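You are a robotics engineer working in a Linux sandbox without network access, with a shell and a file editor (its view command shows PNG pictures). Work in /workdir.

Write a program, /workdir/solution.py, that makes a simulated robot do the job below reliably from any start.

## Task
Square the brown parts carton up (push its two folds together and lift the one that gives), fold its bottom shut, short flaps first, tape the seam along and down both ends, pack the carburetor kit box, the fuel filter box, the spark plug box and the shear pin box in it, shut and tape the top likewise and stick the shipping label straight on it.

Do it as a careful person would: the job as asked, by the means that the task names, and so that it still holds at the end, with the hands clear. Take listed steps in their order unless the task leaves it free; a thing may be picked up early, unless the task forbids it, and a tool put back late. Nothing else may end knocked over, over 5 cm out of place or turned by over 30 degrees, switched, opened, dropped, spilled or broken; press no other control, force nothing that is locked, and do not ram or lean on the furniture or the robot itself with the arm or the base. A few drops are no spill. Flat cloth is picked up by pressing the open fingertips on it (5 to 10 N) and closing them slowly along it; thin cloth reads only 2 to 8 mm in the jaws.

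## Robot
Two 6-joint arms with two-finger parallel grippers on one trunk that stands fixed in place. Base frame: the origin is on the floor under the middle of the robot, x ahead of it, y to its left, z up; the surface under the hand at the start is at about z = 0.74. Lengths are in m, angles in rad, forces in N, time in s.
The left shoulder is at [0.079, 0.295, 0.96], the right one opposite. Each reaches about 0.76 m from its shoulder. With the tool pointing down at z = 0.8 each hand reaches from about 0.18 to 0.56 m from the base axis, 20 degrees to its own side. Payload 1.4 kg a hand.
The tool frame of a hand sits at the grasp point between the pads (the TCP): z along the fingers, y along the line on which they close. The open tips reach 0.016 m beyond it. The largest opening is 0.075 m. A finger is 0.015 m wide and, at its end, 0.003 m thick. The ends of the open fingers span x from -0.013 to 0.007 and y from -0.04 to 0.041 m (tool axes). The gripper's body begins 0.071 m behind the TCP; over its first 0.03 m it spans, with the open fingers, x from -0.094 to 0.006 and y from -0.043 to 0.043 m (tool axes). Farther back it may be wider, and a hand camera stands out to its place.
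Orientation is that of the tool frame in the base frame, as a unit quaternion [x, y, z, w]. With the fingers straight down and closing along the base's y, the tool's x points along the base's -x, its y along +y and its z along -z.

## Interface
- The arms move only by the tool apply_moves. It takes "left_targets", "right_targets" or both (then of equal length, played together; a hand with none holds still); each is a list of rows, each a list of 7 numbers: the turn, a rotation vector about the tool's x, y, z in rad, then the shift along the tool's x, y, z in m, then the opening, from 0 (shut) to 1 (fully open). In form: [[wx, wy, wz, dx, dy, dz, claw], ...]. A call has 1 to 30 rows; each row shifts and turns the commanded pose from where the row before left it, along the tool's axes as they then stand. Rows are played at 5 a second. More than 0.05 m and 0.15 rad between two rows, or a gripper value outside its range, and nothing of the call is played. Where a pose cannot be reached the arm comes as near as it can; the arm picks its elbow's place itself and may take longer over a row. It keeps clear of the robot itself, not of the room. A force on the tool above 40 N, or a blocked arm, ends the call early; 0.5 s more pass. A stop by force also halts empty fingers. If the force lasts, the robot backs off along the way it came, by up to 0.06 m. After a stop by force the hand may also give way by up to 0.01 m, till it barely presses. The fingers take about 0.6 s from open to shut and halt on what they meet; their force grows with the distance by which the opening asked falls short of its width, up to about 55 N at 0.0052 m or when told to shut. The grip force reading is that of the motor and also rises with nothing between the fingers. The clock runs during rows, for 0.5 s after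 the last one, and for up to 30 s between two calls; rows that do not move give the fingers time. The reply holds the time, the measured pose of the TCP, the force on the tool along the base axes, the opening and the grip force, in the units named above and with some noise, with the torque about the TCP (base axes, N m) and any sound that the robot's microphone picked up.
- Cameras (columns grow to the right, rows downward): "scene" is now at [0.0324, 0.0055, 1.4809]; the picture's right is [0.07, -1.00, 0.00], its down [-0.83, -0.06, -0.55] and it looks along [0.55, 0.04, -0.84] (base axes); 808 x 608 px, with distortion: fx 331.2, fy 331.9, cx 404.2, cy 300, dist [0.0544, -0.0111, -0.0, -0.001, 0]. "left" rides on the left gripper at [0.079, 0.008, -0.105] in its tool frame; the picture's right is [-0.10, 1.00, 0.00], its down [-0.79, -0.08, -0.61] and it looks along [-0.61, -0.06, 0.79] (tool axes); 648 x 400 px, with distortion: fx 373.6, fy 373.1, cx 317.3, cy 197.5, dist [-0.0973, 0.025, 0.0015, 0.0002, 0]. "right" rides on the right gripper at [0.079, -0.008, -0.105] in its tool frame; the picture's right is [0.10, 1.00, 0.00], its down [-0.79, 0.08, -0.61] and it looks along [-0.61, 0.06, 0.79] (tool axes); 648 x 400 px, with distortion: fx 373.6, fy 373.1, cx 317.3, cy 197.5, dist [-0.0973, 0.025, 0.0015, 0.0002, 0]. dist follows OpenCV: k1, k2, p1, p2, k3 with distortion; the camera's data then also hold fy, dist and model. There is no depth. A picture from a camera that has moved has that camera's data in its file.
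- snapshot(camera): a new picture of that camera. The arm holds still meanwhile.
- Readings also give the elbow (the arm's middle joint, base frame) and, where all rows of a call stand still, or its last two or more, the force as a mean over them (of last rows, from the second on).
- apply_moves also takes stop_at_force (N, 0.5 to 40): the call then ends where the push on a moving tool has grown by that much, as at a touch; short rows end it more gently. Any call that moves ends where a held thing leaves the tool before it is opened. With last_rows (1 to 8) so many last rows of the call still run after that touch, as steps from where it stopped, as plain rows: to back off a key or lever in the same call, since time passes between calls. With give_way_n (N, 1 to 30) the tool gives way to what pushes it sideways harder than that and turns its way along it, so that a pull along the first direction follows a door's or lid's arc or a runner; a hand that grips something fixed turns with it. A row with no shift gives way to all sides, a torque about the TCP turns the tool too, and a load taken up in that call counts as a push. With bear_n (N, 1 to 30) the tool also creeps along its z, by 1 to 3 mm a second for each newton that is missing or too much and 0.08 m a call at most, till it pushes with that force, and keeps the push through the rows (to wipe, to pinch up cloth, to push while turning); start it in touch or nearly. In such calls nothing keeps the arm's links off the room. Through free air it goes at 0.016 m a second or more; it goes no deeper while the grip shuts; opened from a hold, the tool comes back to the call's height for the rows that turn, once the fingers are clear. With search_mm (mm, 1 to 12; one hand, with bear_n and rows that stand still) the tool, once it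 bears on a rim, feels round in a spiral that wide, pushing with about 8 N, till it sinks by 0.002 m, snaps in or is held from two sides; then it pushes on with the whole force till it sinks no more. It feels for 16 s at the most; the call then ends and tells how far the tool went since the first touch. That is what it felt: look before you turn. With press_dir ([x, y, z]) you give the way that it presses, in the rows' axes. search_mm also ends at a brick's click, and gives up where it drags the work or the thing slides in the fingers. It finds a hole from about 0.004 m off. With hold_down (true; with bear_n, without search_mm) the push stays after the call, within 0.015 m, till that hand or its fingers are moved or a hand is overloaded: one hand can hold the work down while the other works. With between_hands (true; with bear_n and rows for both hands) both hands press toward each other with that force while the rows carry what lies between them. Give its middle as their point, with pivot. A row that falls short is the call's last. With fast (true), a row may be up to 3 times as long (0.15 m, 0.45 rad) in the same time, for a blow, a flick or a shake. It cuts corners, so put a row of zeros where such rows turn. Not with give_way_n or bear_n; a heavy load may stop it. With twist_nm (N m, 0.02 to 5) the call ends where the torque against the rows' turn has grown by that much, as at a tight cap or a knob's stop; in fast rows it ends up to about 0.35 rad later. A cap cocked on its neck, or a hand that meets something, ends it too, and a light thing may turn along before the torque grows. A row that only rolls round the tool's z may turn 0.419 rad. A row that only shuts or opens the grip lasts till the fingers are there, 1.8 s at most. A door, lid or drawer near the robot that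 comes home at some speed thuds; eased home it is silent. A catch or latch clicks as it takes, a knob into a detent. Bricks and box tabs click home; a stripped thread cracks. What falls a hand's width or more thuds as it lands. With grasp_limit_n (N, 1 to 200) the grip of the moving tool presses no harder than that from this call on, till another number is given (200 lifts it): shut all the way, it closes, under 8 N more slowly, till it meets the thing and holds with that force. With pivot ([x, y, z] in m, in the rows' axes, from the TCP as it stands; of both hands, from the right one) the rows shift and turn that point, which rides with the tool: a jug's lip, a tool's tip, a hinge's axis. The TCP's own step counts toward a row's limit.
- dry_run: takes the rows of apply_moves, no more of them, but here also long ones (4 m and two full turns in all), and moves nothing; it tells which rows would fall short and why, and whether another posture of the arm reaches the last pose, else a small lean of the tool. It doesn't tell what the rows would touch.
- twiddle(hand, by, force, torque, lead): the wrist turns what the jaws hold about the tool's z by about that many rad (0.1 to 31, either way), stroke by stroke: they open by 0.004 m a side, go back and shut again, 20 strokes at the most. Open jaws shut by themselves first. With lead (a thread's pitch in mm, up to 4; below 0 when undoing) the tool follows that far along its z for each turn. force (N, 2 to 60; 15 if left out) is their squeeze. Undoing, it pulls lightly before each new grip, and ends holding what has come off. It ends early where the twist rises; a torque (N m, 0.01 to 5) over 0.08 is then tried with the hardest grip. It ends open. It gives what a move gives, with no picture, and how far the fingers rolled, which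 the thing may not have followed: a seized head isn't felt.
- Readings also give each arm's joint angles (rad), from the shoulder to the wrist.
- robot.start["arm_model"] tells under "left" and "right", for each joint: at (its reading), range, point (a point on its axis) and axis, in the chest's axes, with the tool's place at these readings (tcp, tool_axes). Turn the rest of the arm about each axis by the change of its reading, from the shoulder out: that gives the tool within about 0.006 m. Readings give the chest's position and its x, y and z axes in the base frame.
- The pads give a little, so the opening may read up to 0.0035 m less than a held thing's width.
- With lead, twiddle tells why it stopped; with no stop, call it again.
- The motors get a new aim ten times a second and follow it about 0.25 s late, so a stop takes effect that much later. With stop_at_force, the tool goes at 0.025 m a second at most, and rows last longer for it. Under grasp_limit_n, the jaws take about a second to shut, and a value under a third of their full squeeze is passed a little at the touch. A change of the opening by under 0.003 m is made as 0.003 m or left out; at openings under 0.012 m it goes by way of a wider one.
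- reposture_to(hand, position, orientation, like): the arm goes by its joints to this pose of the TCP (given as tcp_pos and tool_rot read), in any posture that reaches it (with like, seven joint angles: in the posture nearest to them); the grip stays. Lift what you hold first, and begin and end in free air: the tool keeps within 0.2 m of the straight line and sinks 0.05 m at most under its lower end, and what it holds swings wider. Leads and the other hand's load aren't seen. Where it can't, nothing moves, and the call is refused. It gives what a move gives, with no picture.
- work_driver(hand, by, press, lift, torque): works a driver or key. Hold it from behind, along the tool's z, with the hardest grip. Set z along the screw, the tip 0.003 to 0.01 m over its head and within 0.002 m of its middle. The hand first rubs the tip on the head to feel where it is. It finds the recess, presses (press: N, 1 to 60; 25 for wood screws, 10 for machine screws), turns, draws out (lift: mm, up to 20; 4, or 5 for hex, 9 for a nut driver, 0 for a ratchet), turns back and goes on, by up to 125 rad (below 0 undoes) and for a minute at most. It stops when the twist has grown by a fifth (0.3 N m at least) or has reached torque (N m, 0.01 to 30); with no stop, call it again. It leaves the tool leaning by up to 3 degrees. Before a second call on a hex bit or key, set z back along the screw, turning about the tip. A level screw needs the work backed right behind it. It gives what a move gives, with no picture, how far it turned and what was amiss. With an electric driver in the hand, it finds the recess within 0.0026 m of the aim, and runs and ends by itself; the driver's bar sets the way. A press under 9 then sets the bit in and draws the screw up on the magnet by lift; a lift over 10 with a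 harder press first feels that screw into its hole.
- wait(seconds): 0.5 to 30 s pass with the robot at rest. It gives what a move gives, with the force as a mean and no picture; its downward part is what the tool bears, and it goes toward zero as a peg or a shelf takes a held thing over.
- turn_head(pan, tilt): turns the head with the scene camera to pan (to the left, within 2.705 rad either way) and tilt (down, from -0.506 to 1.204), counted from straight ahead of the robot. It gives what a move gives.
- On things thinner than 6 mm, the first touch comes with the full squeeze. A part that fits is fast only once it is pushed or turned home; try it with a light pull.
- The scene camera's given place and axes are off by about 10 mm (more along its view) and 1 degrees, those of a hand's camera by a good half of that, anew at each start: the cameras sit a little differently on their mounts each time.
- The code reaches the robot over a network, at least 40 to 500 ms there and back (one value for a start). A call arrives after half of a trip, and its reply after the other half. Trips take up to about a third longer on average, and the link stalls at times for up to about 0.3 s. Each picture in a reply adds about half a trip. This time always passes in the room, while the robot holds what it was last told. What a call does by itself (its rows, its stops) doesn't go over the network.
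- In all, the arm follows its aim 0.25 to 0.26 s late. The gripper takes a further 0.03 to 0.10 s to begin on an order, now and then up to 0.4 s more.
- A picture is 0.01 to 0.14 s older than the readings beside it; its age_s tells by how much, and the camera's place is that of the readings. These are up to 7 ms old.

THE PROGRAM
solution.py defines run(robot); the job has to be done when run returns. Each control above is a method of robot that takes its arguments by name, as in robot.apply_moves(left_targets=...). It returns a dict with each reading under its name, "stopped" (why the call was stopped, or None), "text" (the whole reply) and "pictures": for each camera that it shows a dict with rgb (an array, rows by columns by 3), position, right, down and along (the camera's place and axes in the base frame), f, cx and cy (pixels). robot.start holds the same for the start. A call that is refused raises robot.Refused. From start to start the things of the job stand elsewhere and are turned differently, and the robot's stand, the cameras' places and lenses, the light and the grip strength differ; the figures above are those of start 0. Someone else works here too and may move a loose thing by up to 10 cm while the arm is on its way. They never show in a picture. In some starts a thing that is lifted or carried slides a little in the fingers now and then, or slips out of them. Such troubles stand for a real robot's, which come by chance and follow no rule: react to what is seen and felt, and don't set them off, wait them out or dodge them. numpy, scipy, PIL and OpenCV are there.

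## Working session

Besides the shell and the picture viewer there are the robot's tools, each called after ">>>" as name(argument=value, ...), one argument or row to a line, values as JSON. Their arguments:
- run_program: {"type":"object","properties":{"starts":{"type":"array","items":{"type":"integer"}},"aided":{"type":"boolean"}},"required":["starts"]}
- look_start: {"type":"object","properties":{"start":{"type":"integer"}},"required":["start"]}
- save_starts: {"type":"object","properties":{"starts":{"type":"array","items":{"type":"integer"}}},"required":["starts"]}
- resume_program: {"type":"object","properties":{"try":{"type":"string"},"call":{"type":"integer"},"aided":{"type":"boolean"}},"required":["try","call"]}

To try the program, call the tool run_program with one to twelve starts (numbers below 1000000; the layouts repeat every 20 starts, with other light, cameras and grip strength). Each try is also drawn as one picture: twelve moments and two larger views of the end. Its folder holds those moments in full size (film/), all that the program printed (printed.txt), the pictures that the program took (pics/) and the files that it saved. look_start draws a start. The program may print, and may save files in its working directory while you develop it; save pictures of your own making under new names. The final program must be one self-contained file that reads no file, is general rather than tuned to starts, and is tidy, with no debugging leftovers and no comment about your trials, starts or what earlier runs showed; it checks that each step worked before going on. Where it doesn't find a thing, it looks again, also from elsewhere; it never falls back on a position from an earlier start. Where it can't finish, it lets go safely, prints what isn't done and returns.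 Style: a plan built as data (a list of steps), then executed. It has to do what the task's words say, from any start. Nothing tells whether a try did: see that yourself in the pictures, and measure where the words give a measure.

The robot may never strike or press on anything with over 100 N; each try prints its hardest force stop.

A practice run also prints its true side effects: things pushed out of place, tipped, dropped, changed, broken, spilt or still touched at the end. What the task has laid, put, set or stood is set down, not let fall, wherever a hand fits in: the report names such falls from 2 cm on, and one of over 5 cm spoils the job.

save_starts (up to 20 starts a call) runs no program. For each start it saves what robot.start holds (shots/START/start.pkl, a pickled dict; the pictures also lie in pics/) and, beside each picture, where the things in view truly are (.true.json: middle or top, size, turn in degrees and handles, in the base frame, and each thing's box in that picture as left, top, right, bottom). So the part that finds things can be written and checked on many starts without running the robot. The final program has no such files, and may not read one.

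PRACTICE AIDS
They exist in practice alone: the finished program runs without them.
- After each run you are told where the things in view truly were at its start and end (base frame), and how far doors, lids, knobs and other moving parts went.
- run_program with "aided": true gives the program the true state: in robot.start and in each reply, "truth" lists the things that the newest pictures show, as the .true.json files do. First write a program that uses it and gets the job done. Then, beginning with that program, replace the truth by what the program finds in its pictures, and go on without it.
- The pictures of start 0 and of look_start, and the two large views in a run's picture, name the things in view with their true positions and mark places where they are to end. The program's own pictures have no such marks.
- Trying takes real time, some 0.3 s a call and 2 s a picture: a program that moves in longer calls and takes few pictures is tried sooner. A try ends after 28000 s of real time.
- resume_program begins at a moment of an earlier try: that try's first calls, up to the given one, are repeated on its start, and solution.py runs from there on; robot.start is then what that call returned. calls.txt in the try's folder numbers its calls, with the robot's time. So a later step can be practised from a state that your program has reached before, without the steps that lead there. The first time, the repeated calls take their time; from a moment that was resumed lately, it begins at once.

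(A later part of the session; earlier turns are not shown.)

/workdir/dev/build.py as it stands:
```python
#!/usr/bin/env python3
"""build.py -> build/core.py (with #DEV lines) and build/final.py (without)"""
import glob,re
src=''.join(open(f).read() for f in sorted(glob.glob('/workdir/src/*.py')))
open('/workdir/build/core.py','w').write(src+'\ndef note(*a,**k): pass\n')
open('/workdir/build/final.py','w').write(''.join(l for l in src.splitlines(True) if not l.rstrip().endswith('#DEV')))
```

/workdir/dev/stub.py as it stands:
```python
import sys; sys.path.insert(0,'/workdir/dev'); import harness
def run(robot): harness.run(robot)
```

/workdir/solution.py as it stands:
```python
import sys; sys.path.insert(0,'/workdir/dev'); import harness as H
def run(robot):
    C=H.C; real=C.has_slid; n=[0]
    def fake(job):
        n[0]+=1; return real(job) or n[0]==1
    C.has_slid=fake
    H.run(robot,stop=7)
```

```bash
cd /workdir; cut -c1-150 runs/103_start33/log.txt | awk '/slid/{c++} c>=1' | head -110; tail -1 runs/103_start33/log.txt
```

```text
    slid -9m [42.3,48.8,9.0,-24.3]
#171 L 260,48,1026 e0,1,-1 o75 R 534,-71,1020 e0,0,-6 o0   | bbf-24 lbf22 lw86 rbf23
  print: Trying to fold the short bottom flaps: the short flaps do not give.
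TROUBLE 6 Trouble('the short flaps do not give')
  @ fold_short_flaps:1683 < carry_out:2610
#172 look scene | C[396,-11,869]y160t90 bbf-24 lbf22 lw86 rbf23
#173 L 260,49,1107 e0,1,0 o75   | C[396,-11,869]y160t90 bbf-24 lbf22 lw86 rbf23
#174 R 535,-72,1092 e1,-2,-7 o0   | C[396,-11,869]y160t90 bbf-24 lbf22 lw86 rbf23
#175 L 258,500,1032 e-2,0,2 o75   | C[396,-11,869]y160t90 bbf-24 lbf22 lw86 rbf23
#176 R 263,-500,1032 e2,0,2 o75   | C[427,60,869]y160t90 bbf-24
#177 wait   | C[427,60,869]y160t90 bbf-24
== 6 fold the short bottom flaps (call 177, t 290)
#178 look scene | C[427,60,869]y160t90 bbf-24
    carton [391,-6] -19.7 -4.2 [14.6,31.1,2.3,-23.9] 99 (err [-5,5] 0 true 23,22,-1,-24)
#179 L 250,45,1028 e-1,1,0 o75   | C[396,-11,869]y160t90 bbf-24 lbf22 rbf23
#180 R 533,-60,1031 e1,-2,4 o0   | C[396,-11,869]y160t90 bbf-24 lbf22 lw86 rbf23
#181 L 254,44,973 e-2,1,0 o75 R 524,-56,970 e-2,-1,-2 o0   | C[396,-11,869]y160t90 bbf-24 lbf22 lw86 rbf23
#182 look scene | bbf-24 lbf22 lw86 rbf23
#183 L 291,28,977 e-5,3,-1 o75 R 486,-44,962 e1,-5,-11 o0   | bbf-24 lbf22 lw86 rbf23
#184 L 285,30,927 e-3,-1,5 o75 R 483,-41,967 e3,-3,-5 o0   | bbf-24 lbf22 lw86 rbf23
    felt [11.7] [51] ((4 0)) [0,0,0]
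#185 L 295,24,930 e-16,5,-6 o75 R 459,-30,969 e13,-2,5 o0   | bbf-24 lbf42 lw86 rbf24
    felt [35.7] [64] ((4 4)) [469,68,0]
#186 L 295,23,930 e-5,-5,3 o75 R 452,-28,952 e16,0,12 o0   | bbf-24 lbf57 lw86 rbf24
    felt [52.1] [57] ((4 -5)) [-281,876,0]
#187 L 289,36,924 e-1,-4,5 o75 R 444,-26,944 e9,3,18 o0   | bbf-24 lbf66 lw87 rbf23
    felt [63.5] [58] ((4 -6)) [-1.0,1.8,0.0]
#188 L 285,39,922 e1,0,4 o75 R 441,-25,933 e1,5,19 o0   | bbf-24 lbf77 lw87 rbf23
    felt [74.5] [57] ((4 -10)) [-1047,1138,0]
#189 L 282,36,921 e0,1,3 o75 R 439,-25,921 e-6,7,17 o0   | bbf-24 lbf88 lw87 rbf23
    felt [86.8] [58] ((4 -12)) [-664,226,0]
#190 look scene | C[392,-14,869]y163t90 bbf-24 lbf88 lw87 rbf23
#191 L 270,39,960 e-1,2,-6 o75 R 493,-44,976 e-1,-1,3 o0   | C[392,-14,869]y163t90 bbf-24 lbf44 lw87 rbf23
#192 L 299,25,975 e-2,1,0 o75 R 498,-45,920 e4,-2,-2 o0   | C[392,-14,869]y163t90 bbf-24 lbf44 lw87 rbf23
    felt [11.3] [59] ((4 0)) [0,0,0]
#193 L 315,21,966 e-11,5,-2 o75 R 486,-36,926 e19,-4,5 o0   | C[385,-12,869]y163t90 bbf-24 lbf46 lw87 rbf35
    felt [30.5] [56] ((4 -7)) [-504,241,0]
#194 L 326,15,955 e-3,-2,6 o75 R 487,-36,925 e7,2,4 o0   | C[385,-13,869]y163t90 bbf-24 lbf47 lw87 rbf49
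    felt [46.9] [55] ((4 -11)) [399,-613,0]
#195 L 334,13,945 e6,-8,15 o75 R 494,-45,921 e-1,2,2 o0   | C[385,-12,869]y163t90 bbf-24 lbf44 lw87 rbf62
    felt [60.8] [55] ((4 -14)) [1.2,-1.4,0.0]
#196 L 337,11,932 e13,-14,20 o75 R 500,-48,921 e-3,2,0 o0   | C[385,-12,869]y163t90 bbf-24 lbf44 lw87 rbf78
    felt [74.6] [54] ((4 -17)) [1185,-1178,0]
#197 L 335,13,918 e15,-15,20 o75 R 503,-48,923 e-3,1,0 o0   | C[383,-8,869]y163t90 bbf-24 lbf44 lw88 rbf95
    felt [90.2] [49] ((4 -19)) [407,-511,0]
#198 look scene | bbf-24 lbf44 lw88 rbf95
#199 L 289,34,964 e0,3,-6 o75 R 511,-51,969 e-1,-1,-1 o0   | bbf-24 lbf44 lw87 rbf48
    felt [-1.1,-20.2] [47,55] ((4 0) (4 0)) [0,0,0]
#200 L 315,16,980 e-4,1,-1 o75 R 477,-37,981 e2,-3,2 o0   | bbf-24 lbf44 lw87 rbf48
    felt [25.8,16.1] [69,66] ((4 5) (4 0)) [0,0,0]
#201 L 326,16,960 e-3,-2,7 o75 R 447,-33,954 e3,-1,0 o0   | bbf-24 lbf46 lw87 rbf51
    felt [43.1,52.6] [58,59] ((4 -12) (4 -10)) [0,0,0]
    felt [43.1,52.6] [58,59] ((5 -12) (5 -10)) [0,0,0]
#202 L 330,17,936 e4,-6,6 o75 R 437,-30,934 e1,3,15 o0   | bbf-24 lbf71 lw87 rbf72
    felt [67.3,74.6] [47,60] ((5 -18) (5 -15)) [0,0,0]
#203 L 332,17,916 e10,-11,14 o75 R 439,-30,919 e-9,5,22 o0   | bbf-24 lbf89 lw88 rbf95
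    felt [91.5,88.4] [46,56] ((5 -14) (5 -20)) [0,0,0]
#204 L 328,20,893 e15,-12,16 o75 R 445,-33,898 e-12,6,12 o0   | bbf-24 lbf119 lw88 rbf121
    felt [120.6,111.5] [48,53] ((5 -8) (5 -21)) [0,0,0]
#205 L 311,25,873 e16,-15,15 o75 R 457,-36,882 e-18,6,8 o0   | bbf-24 lbf150 lw88 rbf149
    felt [152.4,134.5] [50,51] ((5 -3) (5 -18)) [0,0,0]
#206 L 310,26,872 e22,-17,16 o75 R 457,-36,880 e-33,8,9 o0   | bbf-24 lbf153 lw88 rbf150
    felt [154.8,135.5] [50,52] ((5 -2) (5 -15)) [0,0,0]
#207 wait   | bbf-24 lbf153 lw88 rbf150
#208 look scene | C[380,-2,869]y163t90 bbf-24 lbf153 lw88 rbf150
#209 L 303,27,1023 e0,1,-4 o75 R 479,-36,1027 e0,1,0 o0   | C[382,-2,869]y163t90 bbf-24 lbf92 lw88 rbf90
#210 L 259,502,1030 e-1,1,0 o75   | C[382,-2,869]y163t90 bbf-24 lbf92 lw88 rbf90
#211 R 262,-501,1030 e2,-1,0 o75   | C[407,71,869]y163t90 bbf-24
#212 look scene | C[407,71,869]y163t90 bbf-24
    carton [375,5] -16.5 -3.3 [96.7,96.5,2.1,-24.0] 93 (err [-7,6] 0 true 90,92,-1,-24)
#213 wait   | C[407,71,869]y163t90 bbf-24
#214 look scene | C[407,71,869]y163t90 bbf-24
#215 turn_head   | C[407,71,869]y163t90 bbf-24
END done t 354 real 100
END done t 354 real 100
```

```bash
cd /workdir; cat src/62_square.py; cat src/70_pack.py
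```

```text
# ---------------------------------------------------------------------------------------------
# Squaring the carton
# ---------------------------------------------------------------------------------------------

NAIL = vec(0, WIDEST / 2, .016)      # the inner face of one open fingertip
PINNING = 16


def pin_and_nail(flat):
    return (Goal(flat.point(.015, -.03, .012), tool(flat.bearing - 88, 33, -85), 0),
            Goal(flat.point(-.155, -.075, 0), tool(flat.bearing + 15, 28, -76), 1, at=NAIL))


def raising_ease(job, flat):
    """How easy it is to raise and take the flap of the flat carton, if it lies like this.

    Turned to the right, it brings the two hands too near each other.
    """
    (left, right), (pin, nail), blocks = job.body.arms, pin_and_nail(flat), job.blocks(job.flat)
    hold = flap_hold(flat.point(-.053, .03, .009), spin(Z, flat.bearing), 44, grip=.85)
    return min(10 * job.table.inset(nail.place), (flat.bearing + 19) / 40,
               left.comfort(replace(pin, push=-PINNING * Z), blocks),
               *(right.comfort(goal, blocks) for goal in (nail, replace(nail, push=-5 * Z), nail.shifted(Z * .05),
                                                          hold, hold.shifted(-hold.turn[:, 2] * .055))))


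def drag_flat(job, spot):
    """Press a fingertip of each hand on the flat carton and slide it to a spot."""
    body, flat, blocks = job.body, job.flat, job.blocks(job.flat)
    count = 2 + int(flat.way_to(spot) / .03)
    poses = [flat.toward(spot, share) for share in np.linspace(0, 1, count)]

    def track(arm, ahead, aside, bearing, tilt, roll):
        points = np.array([pose.point(ahead, arm.side * aside, .011) for pose in poses])
        pull = 2.8 * unit(points[-1] - points[0] + 1e-6)
        return [Goal(point, tool(-arm.side * bearing, tilt, -arm.side * roll), 0, pull - 8 * Z) for point in points]

    def easiest(arm, ahead):
        """A fingertip only grips while it leans by no more than 30 degrees."""
        tracks = [track(arm, ahead, aside, *turn) for aside in (.085, .12, .06) for turn in (
            (0, 10, 0), (20, 20, 0), (20, 30, 0), (50, 30, 0), (50, 30, 85), (80, 30, 85))]
        return max(((min(arm.comfort(goal, blocks) for goal in (goals[0], goals[-1])), goals) for goals in tracks),
                   key=lambda pair: min(.3, pair[0]))

    both = max(([easiest(arm, ahead) for arm in body.arms] for ahead in (0, .04, -.04, .09, -.085)),
               key=lambda pairs: min(.3, pairs[0][0], pairs[1][0]))
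    tracks = {arm: goals for arm, (_, goals) in zip(body.arms, both)}
    note('drag', spot.place, float(spot.bearing), both[0][0], both[1][0])  #DEV
    for arm, goals in tracks.items():
        job.travel(arm, goals[0].shifted(Z * .04, push=NOTHING))
    job.confirm(flat)
    body.move({arm: [replace(goals[0], push=push) for push in (NOTHING, -8 * Z)] for arm, goals in tracks.items()}, step=.01)
    lag = dict.fromkeys(tracks, NOTHING)
    for k in [*range(1, count), -1]:
        body.move({arm: [goals[k].shifted(lag[arm])] for arm, goals in tracks.items()}, step=.01)
        misses = {arm: goals[k].place - arm.point() for arm, goals in tracks.items()}
        if any(size(miss) > .03 or miss[2] > .011 for miss in misses.values()):
            break
        lag = {arm: (lag[arm] + .6 * at_height(miss, 0)).clip(-.02, .02) for arm, miss in misses.items()}
    body.move({arm: [arm.here(), arm.here().shifted(Z * .05)] for arm in tracks}, step=.015)
    flat.place, flat.bearing = spot.place, spot.bearing
    job.park()


def place_flat(job):
    """Slide the flat carton to where both hands can work on it."""
    flat, blocks = job.flat, job.blocks(job.flat)

    def room(spot):
        return min(spot.block().floor_gap(block) for block in blocks if block.half[2])

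    def merit(spot):
        if room(spot) < .005:
            return room(spot) - 1
        squeeze = min(room(flat), room(spot), .015) - min(room(flat.toward(spot, share)) for share in (.25, .5, .75))
        return min(raising_ease(job, spot), 10 * room(spot) + .1, .35) - .6 * flat.way_to(spot) - 30 * max(0, squeeze)

    for wanted in (.13, .11, .07, .03):
        job.find(flat)
        note('ease', raising_ease(job, flat))  #DEV
        if raising_ease(job, flat) > wanted:
            return
        drag_flat(job, max((FlatCarton(vec(x, y, TABLE), bearing) for x in np.arange(.38, .49, .015)
                            for y in np.arange(-.14, .13, .02) for bearing in range(-12, 19, 5)), key=merit))
    raise Trouble('the flat carton cannot be brought within reach')


def meet_edge(body, flat, nail):
    """Bring the fingertip against the flap, or under it if it is partly raised; returns where its crease is.

    The fingertip would stick on the table, so it skims just above.
    """
    right, ahead, floor = body.right, level(flat.bearing), body.right.point(NAIL)[2] - TABLE
    body.creep(right, *[replace(nail, place=flat.point(back, -.075, floor + .004))
                        for back in (-.155, -.15, -.143, -.136, -.129, -.122)])
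    body.go(right, replace(nail, place=at_height(right.point(NAIL), TABLE + floor + .002), push=5 * ahead - Z), step=.006)
    miss = right.point(NAIL) - flat.point(-.128, -.075, floor)
    note('edge', floor, miss @ ahead, miss[2])  #DEV
    if miss @ ahead < -.018:
        raise Trouble('the fingertip does not reach the edge of the flap')
    if miss @ ahead > .016 or miss[2] > .009:
        return flat.point(-.053, -.075, floor + .004)
    return right.point(NAIL) + ahead * Carton.FLAP


def raise_flap(job):
    """The left hand pins the flat carton, and a right fingertip bends its upper bottom flap up."""
    body, flat = job.body, job.flat
    left, right = body.arms
    place_flat(job)
    ahead, (pin, nail) = level(flat.bearing), pin_and_nail(flat)
    job.travel(left, pin.shifted(Z * .04))
    job.travel(right, nail.shifted(Z * .04))
    job.confirm(flat)
    body.move({left: [pin, replace(pin, push=-PINNING * Z)], right: [nail, replace(nail, push=-5 * Z)]}, step=.01)
    pin = replace(pin, place=left.point())
    body.go(left, replace(pin, push=-PINNING * Z - 2 * ahead))
    crease, force, last = meet_edge(body, flat, nail), 7, None

    def ray(angle):
        return Z * sin(angle) - ahead * cos(angle)

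    for _ in range(14):
        reached = atan((right.point(NAIL) - crease)[2], (crease - right.point(NAIL)) @ ahead)
        note('flap', reached, size(right.point(NAIL) - crease), force)  #DEV
        if last is not None and last < 25 and reached > last + 35 and size(right.point(NAIL) - crease) > .065:
            raise Trouble('the fingertip has slipped off the flap')
        if reached > 70:
            break
        if last is not None and reached - last < 5:
            force = min(force + 1, 14)
        last, target = reached, min(reached + 12, 74)
        push = force * ray((reached + target) / 2 + 90) - 4 * ray((reached + target) / 2)
        try:
            body.move({left: [replace(pin, push=at_height(-.6 * push, -PINNING))],
                       right: [replace(nail, place=crease + Carton.FLAP * ray(target), push=push)]}, step=.01)
        except Trouble:
            if reached < 50:
                raise
            break
    body.move({left: [replace(pin, push=-10 * Z), pin.shifted(Z * .02)],
               right: [replace(nail, place=flat.point(back, -.075, up)) for back, up in ((-.11, .06), (-.15, .05))]},
              step=.015)
    body.go(left, pin.shifted(vec(0, .15, .13)))
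    body.go(right, replace(nail, place=flat.point(-.16, -.10, .13)))
    job.park()
    body.look()


def flap_hold(corner, wall, angle, **more):
    """The right hand on the raised flap, given the left end of its crease and its wall's axes."""
    inward = wall @ vec(cos(angle), 0, -sin(angle))
    return Goal(corner - wall[:, 1] * .095 - inward * .043, frame(inward, -wall[:, 1]), **more)


def pinch_flap(job):
    body, flat = job.body, job.flat
    right = body.right
    hold = flap_hold(flat.point(-.053, .03, .009), spin(Z, flat.bearing), 44, grip=.85)
    job.travel(right, hold.shifted(-hold.turn[:, 2] * .055))
    body.look(right)  #DEV
    body.go(right, hold, step=.01)
    body.set_grip(right, 0, grasp_limit_n=200)
    body.look(right)  #DEV
    if not .0012 < right.opening < .009:
        raise Trouble('the flap is not between the fingers')
    right.put_back = partial(lay_flat, body, hold)


def lay_flat(body, hold):
    right = body.right
    if right.opening > .001:
        body.go(right, hold.shifted(Z * .08, grip=0), replace(hold, grip=0), step=.015)
    body.release(right, hold.grip)
    body.go(right, right.here().shifted(-right.turn()[:, 2] * .055), step=.015)


def unfolding(share):
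    """The held wall's corner and axes, and the axes of the wall beside it, part way through."""
    def part(first, last):
        return first + (last - first) * share

    beside = spin(Z, part(5, 50)) @ spin(Y, part(8, 34)) @ spin(X, -part(12, 16))
    corner = vec(part(.33, .45), part(-.06, -.01), part(.96, 1.09) + .4 * share * (1 - share))
    return corner, beside @ spin(X, 176 * share), beside


def unfold(job):
    """Lift the carton by the flap and roll it against the left hand, so that its folds close in."""
    body = job.body
    left, right = body.arms

    def hands(share, lead):
        corner, wall, beside = unfolding(share)
        post = Goal(corner + beside @ vec(.035, .105, .005 - lead), tool(-62 - 6 * share, 46 + 20 * share, -45), 0)
        return post, flap_hold(corner, wall, 36, grip=0)

    post, hold = hands(0, -.05)
    body.go(right, right.here().shifted(Z * .08), hold)
    body.travel(left, post.shifted(vec(0, .08, .03)), job.blocks())
    body.go(left, post)
    for shares in ((0, .1, .2, .3), (.4, .5, .6), (.7, .8, .9, 1)):
        posts, holds = zip(*[hands(share, .015 * share) for share in shares])
        body.move({left: posts, right: holds}, step=.02)
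        body.look()  #DEV
    post, hold = hands(1, .04)
    body.go(left, post, step=.01)
    body.wait(4)
    body.look()  #DEV
    corner, _, beside = unfolding(1)
    body.go(left, *[replace(post, place=corner + beside @ spin(X, angle) @ vec(.035, .105, .005)) for angle in (20, 40)],
            Goal(vec(.38, .2, 1.15), tool(-50, 70, -45)), step=.02)
    job.park(left)
    body.look()  #DEV


def stand_up(job):
    """Stand the squared carton bottom up, bend the held flap straight again and let go."""
    body = job.body
    right = body.right
    carton = Carton(*job.poses['working'], np.zeros(4))
    wall = np.c_[-Z, carton.along, -carton.across]
    corner = carton.point(Carton.LENGTH / 2, -Carton.WIDTH / 2, -Carton.BOARD)
    start, lying, _ = unfolding(1)
    body.go(right, *[flap_hold(start + (corner + Z * .035 - start) * share, blend(lying, wall, share), 36)
                     for share in (.25, .5, .75, 1)])
    body.look()  #DEV
    body.go(right, flap_hold(corner - Z * .005, wall, 35), step=.01)
    right.put_back = None
    corner = corner - Z * .005 + right.point() - flap_hold(corner - Z * .005, wall, 35).place
    body.go(right, *[flap_hold(corner, wall, angle, push=-5 * Z) for angle in (35, 25, 15, 5)], step=.01)
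    body.look()  #DEV
    here = right.here()
    body.go(right, here)
    body.set_grip(right, .8)
    body.go(right, here.shifted(Z * .03), here.shifted(vec(-.01, -.03, .06)), step=.015)
    job.carton = carton
    job.park()
    job.see_carton()


# ---------------------------------------------------------------------------------------------
# The boxes
# ---------------------------------------------------------------------------------------------

@dataclass
class BoxGrip:
    """A grip across a box: the fingertips' distance from its middle, the hand's tilt and its depth."""
    along: float
    tilt: float
    depth: float = .013

    def tip(self, box):
        return vec(self.along, 0, box.measures[2] / 2 - self.depth)

    def goal(self, box, middle, axes, grip=0):
        return Goal(middle + axes @ self.tip(box), axes @ tool(0, self.tilt), grip)

    def lying(self, box, rise=0., grip=0):
        return self.goal(box, box.block().middle + Z * rise, spin(Z, box.bearing), grip)

    def backed(self, box, distance):
        """The open hand on its way in along its own axis, which keeps the box in its camera's view."""
        goal = self.lying(box, 0, 1)
        return goal.shifted(-goal.turn[:, 2] * distance)

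    def load(self, box):
        length, width, height = box.measures
        balls = np.concatenate([ball_row(vec(height - length, side, 0) / 2, vec(length - height, side, 0) / 2,
                                         height / 2, 4) for side in (height - width, width - height)])
        return Load(np.c_[(balls[:, :3] - self.tip(box)) @ tool(0, self.tilt) + TIP, balls[:, 3]])


@dataclass
class Slot:
    """A box's place on the carton's floor: its middle along the seam, and its inner side across."""
    along: float
    across: float
    hold: BoxGrip
    lean: float


# The hand only fits into the middle of the carton, so it holds each box by an end, and leans.
SLOTS = [Slot(-.046, .010, BoxGrip(.038, 3), 14), Slot(-.050, -.014, BoxGrip(.030, 3), -11),
         Slot(.048, -.010, BoxGrip(-.034, 12), -14), Slot(.050, .013, BoxGrip(-.025, 16), 12)]


ANY_GRIPS = [BoxGrip(along, tilt, .018) for along in (0, -.025, .025) for tilt in (0, 10, 20, 30, 40, 45, 50)]


def work_area(job):
    """The part of the table on which the carton is handled. It gives way to the label's feeder."""
    areas = [upright(vec(.4, aside), 0, .42, .47, .01) for aside in np.arange(0, .081, .01)]
    return max(areas, key=lambda area: min(-.025, area.floor_gap(job.label.feeder())))


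def grip_ease(job, box, hold, lying):
    blocks = [block.grown(-.009) if block.half.min() > .01 else block for block in job.blocks(box)]
    goals = hold.lying(lying, 0, 1), hold.lying(lying, .04, 1), hold.backed(lying, .04)
    return min(.25, *(job.body.left.comfort(goal, blocks) for goal in goals))


def best_grip(job, box, holds):
    """The easiest of these grips on a box as it lies: its ease, the grip and the box's bearing."""
    turns = [replace(box, bearing=nearest(box.bearing + flip, 0)) for flip in (0, 180)]
    return max(((grip_ease(job, box, hold, turned), hold, turned.bearing) for hold in holds for turned in turns),
               key=lambda each: each[0] - .001 * each[1].tilt - abs(each[1].along) - 1e-4 * abs(each[2]))


def see_box(body, box, find, trust):
    """Correct a box's place by the left hand's camera, which is less sure along the box than across it."""
    body.wait(.5)
    seen, lengthwise = replace(box), level(box.bearing)
    fit = find(seen, body.look(body.left))
    shift, turn = seen.place - box.place, nearest(seen.bearing - box.bearing, 0, 180)
    note('box', shift, float(turn), fit and (round(fit.cover * 100), round(fit.seen * 100)), DEV.box_error(seen))  #DEV
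    if not fit or size(shift) > .027 or abs(turn) > 15:
        raise Trouble(f'the {box.name} is not where it was')
    box.place = box.place + shift - lengthwise * (shift @ lengthwise) * (1 - trust)
    box.bearing += turn * trust


def check_grip(arm, box):
    if abs(arm.opening - box.measures[1] + .001) > .005:
        raise Trouble(f'the {box.name} is not between the fingers')


def grip_box(job, box, hold, bearing):
    """Look at a box from close by, take it and lift it off the table."""
    body, left = job.body, job.body.left
    box.bearing = bearing
    trust = np.interp(hold.tilt, (15, 45), (1, .2))     # the more the hand tilts, the more level its camera looks
    views = [replace(hold, along=along).backed(box, .075) for along in (-.015, 0, hold.along)]
    job.travel(left, max(views, key=lambda goal: min(.2, left.comfort(goal))))
    see_box(body, box, Box.find, trust)
    body.go(left, left.ease(hold.backed(box, .055)), hold.backed(box, .035), step=.015)
    see_box(body, box, Box.refine, trust / 2)
    trim = body.creep(left, *[hold.backed(box, distance) for distance in (.032, .024, .014, .006, 0)])
    body.set_grip(left, 0, grasp_limit_n=15)
    check_grip(left, box)
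    left.load, left.put_back = hold.load(box), partial(put_box, job, box, hold, replace(box))
    body.go(left, hold.lying(box, .015).shifted(trim), left.ease(hold.lying(box, .05)), step=.012)


def put_box(job, box, hold, spot):
    """Set the held box down on the table."""
    body, left = job.body, job.body.left
    job.travel(left, hold.lying(spot, .05), box)
    trim = body.creep(left, *[hold.lying(spot, rise) for rise in (.025, .012, .004, -.003)])
    body.release(left, 1)
    box.place, box.bearing = spot.place, spot.bearing
    body.go(left, hold.lying(box, .03, 1).shifted(trim), left.ease(hold.lying(box, .08, 1)), step=.015)
    job.park(left)


def free_spot(job, box, hold):
    """A spot out of the way, from which a box is easy to pack."""
    blocks, area, packing = job.blocks(box), work_area(job), SLOTS[job.boxes.index(box)].hold
    spots = [replace(box, place=vec(x, y, TABLE), bearing=bearing) for x in np.arange(.3, .54, .03)
             for y in np.arange(.27, .52, .03) for bearing in (-30, 0, 30)]

    def merit(spot):
        room = min(.045 + spot.block().floor_gap(area), *(spot.block().floor_gap(block) for block in blocks))
        if room < .02 or job.table.inset(spot.block().corners()) < .02:
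            return -1
        return min(4 * room, grip_ease(job, box, hold, spot), grip_ease(job, box, packing, spot)) - .1 * size(
            spot.place - box.place)

    best = max(spots, key=merit)
    if merit(best) < 0:
        raise Trouble(f'there is no room for the {box.name}')
    return best


def move_box(job, box):
    job.find(box)
    _, hold, bearing = best_grip(job, box, ANY_GRIPS)
    spot = free_spot(job, box, hold)
    note('move', box.name, _, hold.along, hold.tilt, spot.place, spot.bearing)  #DEV
    grip_box(job, box, hold, bearing)
    check_grip(job.body.left, box)
    put_box(job, box, hold, spot)
    job.find(box)


def clear_work_area(job):
    """Move the boxes to the left of the work area, where the carton neither meets nor hides them."""
    edge = work_area(job).corners()[:, 1].max()
    for box in sorted(job.boxes, key=lambda box: -box.place[1]):
        if box.block().corners()[:, 1].min() < edge:
            move_box(job, box)


def spread_near_flap(job):
    """Bend the near flap outward, out of the way of the hand's camera. The right hand holds the far one."""
    body, carton = job.body, keep_in_place(job)
    left, right = body.arms
    fold = Fold(left, carton.point(-.107, 0, -.008), -carton.along, {0: (carton.bearing, 20, 0)}, 1, .048)
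    pinch = Goal(carton.point(.107, 0, .035), tool(carton.bearing + 90, 35), .8)
    job.travel(left, fold.beside(-.035, .11, 0))
    job.travel(right, pinch.shifted(Z * .08))
    body.move({left: [fold.beside(-.035, .045, 0)], right: [pinch]}, step=.015)
    body.set_grip(right, 0, grasp_limit_n=200)
    right.put_back = partial(body.release, right, pinch.grip)
    if not .0012 < right.opening < .009:
        raise Trouble('the far flap is not between the fingers')
    body.go(left, fold.goal(-5, 2 * fold.inward), step=.012)
    turn_flaps(body, [fold], 60, right.here(push=-3 * Z))
    body.wait(4)
    body.look()  #DEV
    body.move({left: [fold.goal(30), fold.beside(0, .06, 0), fold.beside(0, .11, 0)], right: [right.here()]}, step=.02)
    right.put_back()
    body.go(right, pinch.shifted(Z * .08), step=.02)
    job.park()
    if job.see_carton([-35, 0, 0, 0]).flaps[0] > -25:
        raise Trouble('the near flap does not stay out of the way')


def seen_packed(job, box):
    """Whether the head's last picture shows the box through the carton's mouth."""
    mouth = upright(job.carton.place, job.carton.bearing, Carton.LENGTH, Carton.WIDTH, 0, TABLE + Carton.HEIGHT)
    box.packed = (covered(job.view, [mouth]) & (box.evidence(job.view) > 0)).sum() > 200
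    return box.packed


def pack(job, number):
    """Set a box down in its slot in the carton."""
    body, left, box, slot = job.body, job.body.left, job.boxes[number], SLOTS[number]
    carton = keep_in_place(job)
    if seen_packed(job, box):
        return
    job.find(box)
    if best_grip(job, box, [slot.hold])[0] < .14:
        move_box(job, box)
    _, hold, bearing = best_grip(job, box, [slot.hold])
    grip_box(job, box, hold, bearing)
    _, width, height = box.measures
    side = math.copysign(1, slot.across)

    def held(rise, grip=0):
        free = np.clip((rise - .045) / .05, 0, 1)
        axes = spin(Z, carton.bearing) @ spin(X, slot.lean * (1 - free))
        edge = carton.point(slot.along * (1 - .2 * free), slot.across * (1 - free) - side * width / 2 * free, 0)
        middle = at_height(edge, TABLE + 2 * Carton.BOARD + rise) + axes @ vec(0, side * width, height) / 2
        return left.ease(hold.goal(box, middle, axes, grip), .1)

    job.travel(left, held(.24), box)
    check_grip(left, box)
    body.go(left, *[held(rise) for rise in (.19, .16, .13, .1)], step=.02)
    trim = body.creep(left, *[held(rise) for rise in (.075, .055, .04, .025, .01, -.002)])
    body.look(left)  #DEV
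    note('down', left.point() - held(0).place, DEV.box_in_hand(left, box))  #DEV
    loose = (width + .008) / WIDEST
    body.release(left, loose)
    box.packed = True
    body.go(left, held(.02, loose).shifted(trim), *[held(rise, loose) for rise in (.045, .07, .1, .13)], step=.015)
    body.look(left)  #DEV
    body.go(left, *[held(rise, loose) for rise in (.16, .19, .23)])
    job.park(left)
    job.see_carton()
    note('packed', DEV.packed(job))  #DEV
    if not seen_packed(job, box):
        raise Trouble(f'the {box.name} is not in the carton')
```

>>> look_start(
  start=6,
)

```text
t: 0.0
left_tcp_pos: [0.2924, 0.4148, 0.9523]
left_tool_rot: [-0.003, 1.0, 0.005, -0.002]
left_force: [0.8, -0.1, 0.1]
left_ft_torque: [0.01, 0.03, -0.04]
left_opening: 0.0751
left_grasp_force: 0.0
left_joint angles: [-0.389, 0.108, 0.0, 1.822, 1.21, 1.581, -0.384]
left_elbow: [0.105, 0.3179, 1.222]
right_tcp_pos: [0.3261, -0.2218, 0.9561]
right_tool_rot: [0.001, 1.0, 0.004, 0.002]
right_force: [0.0, -0.4, -0.3]
right_ft_torque: [0.01, -0.02, -0.01]
right_opening: 0.0751
right_grasp_force: 0.1
right_joint angles: [0.243, 0.182, 0.0, 1.723, 1.234, 1.564, 0.244]
right_elbow: [0.1251, -0.2839, 1.22]
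chest position: [0.0, -0.0001, 0.96]
chest axes: [[1.0, 0.0, 0.0], [0.0, 1.0, 0.0], [0.0, 0.0, 1.0]]
head pan, tilt: [-0.286, 1.201]
pictures: runs/104_start6/pics/000_scene.png, runs/104_start6/pics/000_right.png, runs/104_start6/pics/000_left.png
```

View /workdir/runs/104_start6/pics/000_scene.png

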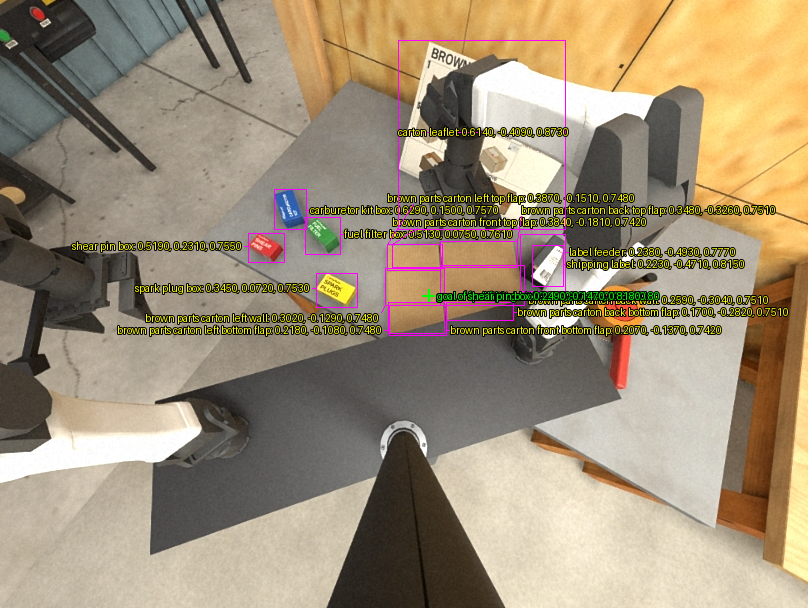

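```bash
cd /workdir; cat src/66_tape.py; cat src/72_label.py
```

```text
# ---------------------------------------------------------------------------------------------
# The tape gun
# ---------------------------------------------------------------------------------------------

@dataclass
class GunGrip:
    """A grip on the gun's handle: the fingertips' place and the hand's axes, in the gun's axes."""
    tip: np.ndarray
    turn: np.ndarray

    def own(self, point):
        """A point of the gun in the tool frame."""
        return (point - self.tip) @ self.turn + TIP

    def goal(self, roller, axes, grip=0, **more):
        return Goal(roller, axes @ self.turn, grip, at=self.own(Gun.ROLLER), **more)

    def lying(self, gun, rise=0., grip=0, **more):
        return self.goal(gun.point(Gun.ROLLER + Z * rise), spin(Z, gun.bearing), grip, **more)

    def ease(self, arm, gun, blocks=()):
        return min(arm.comfort(self.lying(gun, rise, 1), blocks) for rise in (0, .07))

    def load(self):
        balls = np.r_[ball_row(-.05 * X, .05 * X, .016, 5), ball_row(vec(.18, -.02, 0), Gun.ROLLER, .024, 3),
                      [[*(Gun.ROLL + .03 * level(angle)), .028] for angle in range(0, 360, 60)]]
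        return Load(np.c_[self.own(balls[:, :3]), balls[:, 3]], Gun.WEIGHT, self.own(Gun.BALANCE))


# The gun can be reached as it lies only with the first grip, and can tape only with the second.
TURNING_GRIP = GunGrip(vec(0, 0, -.022), tool(0, 0))
TAPING_GRIP = GunGrip(vec(.05, 0, -.022), tool(0, 8, 180))


def grip_gun(job, hold):
    """Take the gun by its handle and lift it off the table."""
    body, gun = job.body, job.gun
    right = body.right
    job.find(gun)
    job.travel(right, hold.lying(gun, .07, 1))
    job.confirm(gun)
    body.go(right, hold.lying(gun, .03, 1))
    body.go(right, hold.lying(gun, 0, 1), step=.012)
    body.set_grip(right, 0, grasp_limit_n=200)
    if not .015 < right.opening < .027:
        raise Trouble('the handle of the tape gun is not between the fingers')
    right.load, right.put_back = hold.load(), partial(lay_gun, job, hold, replace(gun))
    job.gun_home = job.gun_home or replace(gun)
    body.go(right, hold.lying(gun, .01), hold.lying(gun, .045), right.ease(hold.lying(gun, .11)), step=.015)
    note('gun', DEV.gun_error(right, hold))  #DEV


def lay_gun(job, hold, spot):
    """Lay the gun down at a spot and take the hand away."""
    body, right = job.body, job.body.right
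    body.travel(right, hold.lying(spot, .11), job.blocks(job.gun))
    body.go(right, hold.lying(spot, .045), step=.015)
    body.go(right, hold.lying(spot, .01), hold.lying(spot, -.002, bearing_load=False), step=.008)
    here = right.here()
    body.release(right, .8)
    job.gun.place, job.gun.bearing = spot.place, spot.bearing
    body.go(right, here.shifted(Z * .02), right.ease(here.shifted(Z * .09)))
    job.park(right)


def turning_spot(job):
    """A free spot near its own where the gun, turned crosswise, can be taken with either grip."""
    home, right = job.gun_home, job.body.right
    blocks = job.blocks(job.gun) + [upright(job.poses['working'][0], 0, .3, .36, .01)]
    spots = []
    for ahead in np.arange(-.14, .03, .02):
        for aside in np.arange(-.16, .05, .02):
            for bearing in home.bearing + np.arange(-150, -70, 10):
                roll = home.point(Gun.ROLL + vec(ahead, aside, 0))
                spots.append(Gun(roll - spin(Z, bearing) @ Gun.ROLL, bearing))

    def merit(spot):
        room = min(job.table.inset(np.array([spot.place, spot.middle])) - .02,
                   *(spot.block().floor_gap(block) for block in blocks))
        if room < 0:
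            return room - 1
        reach = min(hold.ease(right, spot, blocks) for hold in (TURNING_GRIP, TAPING_GRIP))
        return min(reach, 10 * room, .3) - .3 * size(spot.middle - home.middle)

    return max(spots, key=merit)


def turn_gun(job):
    """Lay the gun so that it can be taken for taping, unless it lies so already."""
    job.find(job.gun)
    if job.gun_spot and TAPING_GRIP.ease(job.body.right, job.gun) > 0:
        return
    grip_gun(job, TURNING_GRIP)
    job.gun_spot = job.gun_spot or turning_spot(job)
    lay_gun(job, TURNING_GRIP, job.gun_spot)


def return_gun(job):
    grip_gun(job, TURNING_GRIP)
    lay_gun(job, TURNING_GRIP, job.gun_home)
    job.find(job.gun)
    if size(job.gun.block().middle - job.gun_home.block().middle) > .032 or abs(
            job.gun.bearing - job.gun_home.bearing) > 15:
        raise Trouble('the tape gun is not back in its place')


class Taping:
    """One run of the gun's roller: up the far end, along the seam and down the near end.

    The roller's place is counted along, across and up from the middle of the carton's upper face.
    `lean` is how far the handle leans toward the robot. Tape is heard to rip off the roll wherever
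    it takes, and to snap where it is cut.
    """
    END, RADIUS = Carton.LENGTH / 2 + Carton.BOARD, .013
    WALL, START, FINISH = END + RADIUS, -.049, -.053

    def __init__(self, job):
        self.job, self.body, self.carton = job, job.body, job.carton
        self.bias = vec(0, -.004, -.011)    # what the roller's place reads too much; the gun settles in the grip
        self.trim = NOTHING                 # added to the commands, to make up for the joints' friction
        self.hold = None                    # the left hand's goal
        self.rips = self.snaps = 0

    def roller(self):
        offset = self.body.right.point(TAPING_GRIP.own(Gun.ROLLER)) - self.carton.point(0, 0, 0)
        return offset @ spin(Z, self.carton.bearing) - self.bias

    def touching(self, axis, value):
        """The roller touches the carton, so along this axis its place is known."""
        self.bias = self.bias + axis * (self.roller() @ axis - value)

    def goal(self, along, up, lean, ahead=0., down=0.):
        carton = self.carton
        return TAPING_GRIP.goal(carton.point(*(self.bias + self.trim + (along, 0, up))),
                                spin(Z, carton.bearing) @ spin(Y, -lean) @ np.c_[-Z, X, -Y],
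                                push=carton.along * ahead - Z * down)

    def roll(self, along, up, lean, ahead=0., down=0., step=.008):
        """Move the roller while it pushes; the left hand pushes back."""
        free = vec(0, 1, down == 0)
        self.trim = self.trim * free
        goals = {self.body.right: [self.goal(along, up, lean, ahead, down)]}
        if self.hold:
            goals[self.body.left] = [replace(self.hold, push=self.hold.push - self.carton.along * ahead * .7)]
        self.body.heard = ''
        self.body.move(goals, step=step)
        self.trim = (self.trim + (vec(0, 0, up) - self.roller()) * free * (0, .7, .5)).clip(-.02, .02)
        self.rips += self.body.heard.count('rip')
        self.snaps += self.body.heard.count('snap')
        note('roller', self.roller(), DEV.true_roller(self), self.trim[1:])  #DEV

    def straddle(self):
        """The open left hand presses both long flaps shut, near the end that is taped last.

        Its fingers then close in toward the seam, where they have more leverage.
        """
        body, carton = self.body, self.carton
        press = Goal(carton.point(-.07, 0, 0), tool(carton.bearing, 38), 1)
        gaping = Z * .06 * cos(min(90, *carton.flaps[2:]))
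        self.job.travel(body.left, press.shifted(Z * .09))
        body.go(body.left, press.shifted(gaping), press.shifted(.4 * gaping, push=-8 * Z),
                press.shifted(.2 * gaping, push=-11 * Z), step=.012)
        for grip in np.linspace(.9, .45, 6):
            centring = (300 * at_height(press.place - body.left.point(), 0)).clip(-2.5, 2.5)
            body.go(body.left, *[replace(press, grip=grip, push=centring - 12 * Z)] * 2, step=.012)
        self.hold = replace(press, grip=grip, push=-12 * Z)
        note('straddle', (body.left.point() - press.place) @ spin(Z, carton.bearing))  #DEV
        seen = replace(carton, flaps=np.full(4, 90.))
        if seen.find(body.look(), clutter=self.job.clutter).quality > .85 and size(seen.place - carton.place) < .015:
            note('shifted', (seen.place - carton.place) @ spin(Z, carton.bearing), float(seen.bearing - carton.bearing))  #DEV
            carton.place, carton.bearing = seen.place, seen.bearing

    def start(self):
        """Bring the roller against the far end, and press till the tape takes there."""
        self.body.travel(self.body.right, self.goal(self.WALL + .035, .05, 5), self.job.blocks(self.job.gun))
        self.roll(self.WALL + .03, self.START + .008, 2, step=.02)
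        for along in np.arange(self.WALL + .005, self.WALL - .07, -.012):
            self.roll(along, self.START, 2)
            if self.roller()[0] - along > .016:
                break
        else:
            raise Trouble('the roller does not meet the far end of the carton')
        for force, rise in zip((7, 7, 7.5, 8, 8.5), np.linspace(.004, .012, 5)):
            self.touching(X, self.WALL)
            self.roll(self.WALL, self.START + rise, 2, -force)
            if self.rips:
                return force
        raise Trouble('the tape does not take on the far end')

    def far_end(self, force):
        self.touching(X, self.WALL)
        up = self.roller()[2]
        while self.roller()[0] > self.WALL - .02:
            up += .01 if up < -.02 else .005
            if up > .045:
                raise Trouble('the roller does not get over the far edge of the carton')
            push = np.interp(self.roller()[2], (-.013, -.005), (force, 3))
            self.roll(self.WALL, up, np.interp(up, (-.03, .03), (2, 10)), -push)
        if self.rips < 2:
            raise Trouble('the tape does not run up the far end')
        if self.roller()[0] < .07:      # it has sprung so far that the tape would get a gap
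            self.roll(.09, self.RADIUS + .01, 10)
        self.roll(min(self.roller()[0], .095), self.RADIUS, 12, 0, 7)
        if abs(self.roller()[2] - self.RADIUS) > .018:
            raise Trouble('the roller is not on top of the carton')
        self.touching(Z, self.RADIUS)
        note('bias', self.bias)  #DEV

    def seam(self):
        body, carton = self.body, self.carton
        for along in (.07, .045, .02):
            if along < self.roller()[0]:
                self.roll(along, self.RADIUS, 13, -1, 7)
        here, self.hold = body.left.here(), None
        body.go(body.left, here, *[here.shifted(spin(Z, carton.bearing) @ step) for step in (
            vec(-.02, 0, .015), vec(-.05, 0, .03), vec(-.06, .05, .05), vec(-.03, .18, .06))], step=.015)
        for along, lean in ((-.01, 14), (-.04, 19), (-.065, 32), (-.085, 48)):
            self.roll(along, self.RADIUS, lean, -1, 7)

    def near_edge(self):
        """The left hand braces the carton while the roller drops over its near edge."""
        body, carton = self.body, self.carton
        brace = Goal(carton.point(.045, .022, 0), tool(carton.bearing - 42, 29, -30), 0)
        body.go(body.left, body.left.ease(brace.shifted(carton.across * .08 + Z * .07)), brace.shifted(Z * .025))
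        self.hold = replace(brace, push=-9 * Z)
        body.go(body.left, brace, self.hold, step=.012)
        self.bias = self.bias - .003 * Y
        self.roll(-.095, self.RADIUS, 48, 0, 6)
        self.touching(Z, self.RADIUS)
        along = self.roller()[0]
        while self.roller()[2] > self.RADIUS - .006 and along > -.17:
            along -= .005
            self.roll(along, self.RADIUS, 48, 0, np.interp(along, (-.118, -.106), (3.5, 6)))
        for _ in range(4):
            self.roll(min(-self.WALL, self.roller()[0]), -.018, 48)
            if self.roller()[2] < -.013:
                return
        raise Trouble('the roller does not get down over the near edge of the carton')

    def near_end(self):
        """Roll down the near end, and bring the blade in to cut the tape."""
        body, rips = self.body, self.rips
        self.roll(-self.WALL, -.018, 48, 3)
        for up in (-.018, -.03, -.042, self.FINISH):
            self.roll(-self.WALL, up, 48, 7)
        torn, depth = self.snaps, self.roller()[2]
        for lean in (40, 32, 24):
            if self.snaps == torn:
                self.roll(-self.WALL, self.FINISH, lean, 5)
        self.roll(-self.WALL - .03, -.045, 30)
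        here, self.hold = body.left.here(), None
        body.go(body.left, here, body.left.ease(here.shifted(self.carton.across * .06 + Z * .06)), step=.02)
        self.job.park(body.left)
        self.roll(-self.WALL - .035, .06, 22, step=.02)
        if torn or self.rips < rips + 2 or depth > -.035:
            raise Trouble('the tape does not run in one piece down the near end')


def take_gun(job):
    keep_in_place(job, 'working', .018, (-3, 8))
    grip_gun(job, TAPING_GRIP)


def tape(job):
    run = Taping(job)
    run.straddle()
    run.far_end(run.start())
    job.body.look()  #DEV
    run.seam()
    job.body.look()  #DEV
    run.near_edge()
    run.near_end()
    job.body.look()  #DEV


def put_gun(job):
    if job.body.right.load:
        lay_gun(job, TAPING_GRIP, job.gun_spot)


def check_tape(job):
    carton = job.see_carton([90] * 4)
    if not carton.shows_tape(job.view, np.linspace(-.085, .085, 10), carton.point(0, 0, -.003)[2]).all():
        raise Trouble('the tape does not run all along the seam')


# ---------------------------------------------------------------------------------------------
# The label
# ---------------------------------------------------------------------------------------------

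LABEL_ASIDE = .031      # the label goes on the left half of the top, as the leaflet shows


@dataclass
class LabelGrip:
    """A pinch on the label's end: the hand's bearing against the label, and the fingertips' place."""
    skew: float
    depth: float = .014
    aside: float = 0.
    droop: float = 14.

    def goal(self, place, bearing, pitch, gap=0.):
        """The label's pinched end, pitched down, has its centre line at this place."""
        axes = spin(Z, bearing) @ spin(Y, pitch)
        return Goal(place + axes[:, 1] * self.aside, axes @ tool(self.skew, 90, -90), gap / WIDEST)

    def shape(self, tip, turn):
        """The strips of the label, as it hangs from the fingers."""
        axes = turn @ tool(self.skew, 90, -90).T
        free, side = Label.LENGTH - self.depth, axes[:, 1] * Label.WIDTH / 2
        steps = [-self.depth * X, *(spin(Y, share * self.droop) @ X * free / 3 for share in (.6, 1, 1.15))]
        line = tip - axes[:, 1] * self.aside + np.r_[[steps[0], NOTHING], np.cumsum(steps[1:], 0)] @ axes.T
        return [np.array([a - side, a + side, b + side, b - side]) for a, b in zip(line, line[1:])]


def at_label(label, skew, tilt, along, up, gap=0.):
    """The hand with its fingertips so far in from the label's free edge, and so far above it."""
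    return Goal(label.place + level(label.bearing) * (along - Label.LENGTH / 2) + Z * up,
                tool(label.bearing + skew, tilt, -90), gap / WIDEST)


def label_approach(job):
    """The bearing against the label and the tilt with which the right hand reaches its end best."""
    blocks = [block.grown(-.008) for block in job.blocks(job.label)[:-1]]

    def merit(way):
        ease = min(job.body.right.comfort(at_label(job.label, *way, along, up, .034), blocks)
                   for along, up in ((.02, 0), (-.01, 0), (.026, .1)))
        return min(ease, .2) - .003 * abs(way[0]) - .002 * abs(way[1] - 50)

    return max(((skew, tilt) for skew in (0, -10, -20, 10, 20) for tilt in (32, 40, 50, 60, 70)), key=merit)


def pinch_label(job, skew, tilt):
    """Pinch the label's overhanging end by its faces."""
    body, label, right = job.body, job.label, job.body.right
    job.travel(right, at_label(label, skew, tilt, -.03, .043, .034).shifted(level(label.bearing - 90) * .02))
    body.wait(.5)
    seen = replace(label)
    fit = seen.refine(body.look(right), by_size=True)
    note('label', skew, tilt, seen.place - label.place, seen.bearing - label.bearing, round(fit.quality * 100))  #DEV
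    if fit.quality < .8 or size(seen.place - label.place) > .035:
        raise Trouble('the label is not where it was')
    label.place = seen.place
    body.creep(right, *[at_label(label, skew, tilt, along, up, .034) for along, up in (
        (-.022, .01), (-.012, .002), (-.004, .002), (.003, .002), (.008, .002), (.012, .002))])
    body.look(right)  #DEV
    job.label_grip = LabelGrip(skew)
    try:
        body.set_grip(right, 0, grasp_limit_n=200)
    except Trouble:
        if right.opening > .004:        # else the label has only jerked the hand as it turned into the fingers' plane
            raise
    body.look(right)  #DEV


def take_label(job):
    """Peel the label off its feeder, unless it has left it already."""
    body, label, right = job.body, job.label, job.body.right
    if label.laid or (job.label_grip and not label.find(body.look())):
        return
    job.find(label)
    skew, tilt = label_approach(job)
    pinch_label(job, skew, tilt)
    body.go(right, *[at_label(label, skew, tilt, along, up) for along, up in (
        (.017, .02), (.018, .035), (.022, .06), (.022, .1))], step=.008)
    left_behind = replace(label, height=label.place[2]).refine(body.look(right))
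    note('left behind', round(left_behind.quality * 100), DEV.label(job) if job.carton else '')  #DEV
    if left_behind.quality > .88:
        job.label_grip = None
        raise Trouble('the label is still on its feeder')
    body.go(right, right.ease(at_label(label, skew, 65, .02, .15)))
    body.reset_aim(right)


def return_label(job):
    """Lay a label that could not be stuck on back on its feeder."""
    body, right, way = job.body, job.body.right, label_approach(job)
    over, down, away = (at_label(job.label, *way, *spot) for spot in ((0, .1), (.012, .003), (-.035, .008, .02)))
    job.travel(right, over)
    body.go(right, down, step=.008)
    body.release(right, away.grip)
    job.label_grip = None
    body.go(right, away, step=.008)


def see_label_grip(job, glare):
    """How the label truly sits in the fingers. The pixels in `glare` are white without it."""
    right, view = job.body.right, job.body.look()
    fit = Fit(view, Label.evidence(view), lambda values: LabelGrip(*values).shape(right.point(), right.turn()),
              [np.add(astuple(job.label_grip), (turn, 0, 0, 0)) for turn in (-12, 0, 12)],
              (4, .004, .004, 4), hidden(view) | glare)
    grip = LabelGrip(*fit.values)
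    note('held', fit.values[[0, 3]], fit.values[1:3], round(fit.quality * 100), round(fit.seen * 100), DEV.label(job))  #DEV
    if fit.quality < .6 or not -.005 < grip.depth < .045 or abs(grip.aside) > .03:
        raise Trouble('the label is not in the fingers')
    job.label_grip = grip


def lay_label(job):
    """Lay the label's free end on the carton, pin it there, and draw the fingers from the other end."""
    body, carton = job.body, job.carton
    left, right = body.arms
    if job.label.laid:
        return

    def held(up, pitch, gap=0., back=0.):
        free = Label.LENGTH - job.label_grip.depth
        along = Label.LENGTH / 2 - math.sqrt(free ** 2 - min(up, .045) ** 2) - back
        return job.label_grip.goal(carton.point(along, LABEL_ASIDE, up - .003), carton.bearing, pitch, gap)

    glare = binary_dilation(Label.evidence(body.look()) > -.3, iterations=2)
    job.travel(right, held(.12, 15))
    for _ in range(2):
        body.go(right, held(.065, 8))
        body.wait(.5)
        see_label_grip(job, glare)
    trim = body.creep(right, *[held(up, pitch) for up, pitch in ((.058, 12), (.05, 18), (.035, 24))])
    body.go(right, *[held(up, 24).shifted(at_height(trim, 0)) for up in (.025, .015, .007)], step=.006)
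    body.look()  #DEV
    pin = Goal(carton.point(.035, LABEL_ASIDE, -.003), tool(carton.bearing - 80, 38), .35)
    job.travel(left, pin.shifted(Z * .05))
    body.go(left, pin.shifted(Z * .01), replace(pin, push=-6 * Z), step=.01)
    out = [held(up, 24, .01, back) for up, back in ((.011, 0), (.011, 0), (.011, 0), (.012, .01), (.015, .025), (.02, .04))]
    away = held(.06, 30, .01, .04).shifted(-carton.across * .06)
    job.label_grip, job.label.laid = None, True
    body.go(right, *out, step=.006)
    body.look(right)  #DEV
    body.go(right, away)
    body.go(left, pin, pin.shifted(Z * .04))
    job.park(right)
    note('laid', DEV.label(job))  #DEV


def press_label(job):
    """Press the label on, strip by strip, and check that it lies straight on the top."""
    body, carton, left = job.body, job.carton, job.body.left
    spots = [Goal(carton.point(along, LABEL_ASIDE, -.003), tool(carton.bearing - 10, 30), grip)
             for grip, way in ((.75, 1), (.25, -1)) for along in np.linspace(.046, -.046, 6) * way]
    job.travel(left, spots[0].shifted(Z * .04))
    for spot in spots:
        body.go(left, spot.shifted(Z * .012), spot, *[replace(spot, push=-7 * Z)] * 3, spot, spot.shifted(Z * .015),
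                step=.015)
    body.go(left, spots[-1].shifted(Z * .05))
    job.park()
    job.see_carton()
    stuck = Label(carton.point(0, LABEL_ASIDE, 0), carton.bearing, carton.point(0, 0, -.003)[2])
    fit = stuck.refine(job.view)
    along, across, _ = np.abs((stuck.place - carton.place) @ spin(Z, carton.bearing))
    note('stuck', float(along), float(across), float(stuck.bearing - carton.bearing), round(fit.quality * 100), DEV.label(job))  #DEV
    if fit.quality < .7 or along > .045 or across > .043 or abs(stuck.bearing - carton.bearing) > 8:
        raise Trouble('the label does not lie straight on the top')
```

```bash
cd /workdir; sed -i 's/size(seen.place - carton.place) < .015:/size(seen.place - carton.place) < .022:/' src/66_tape.py; python3 dev/build.py; cp dev/stub.py solution.py
```

```text
(no output)
```

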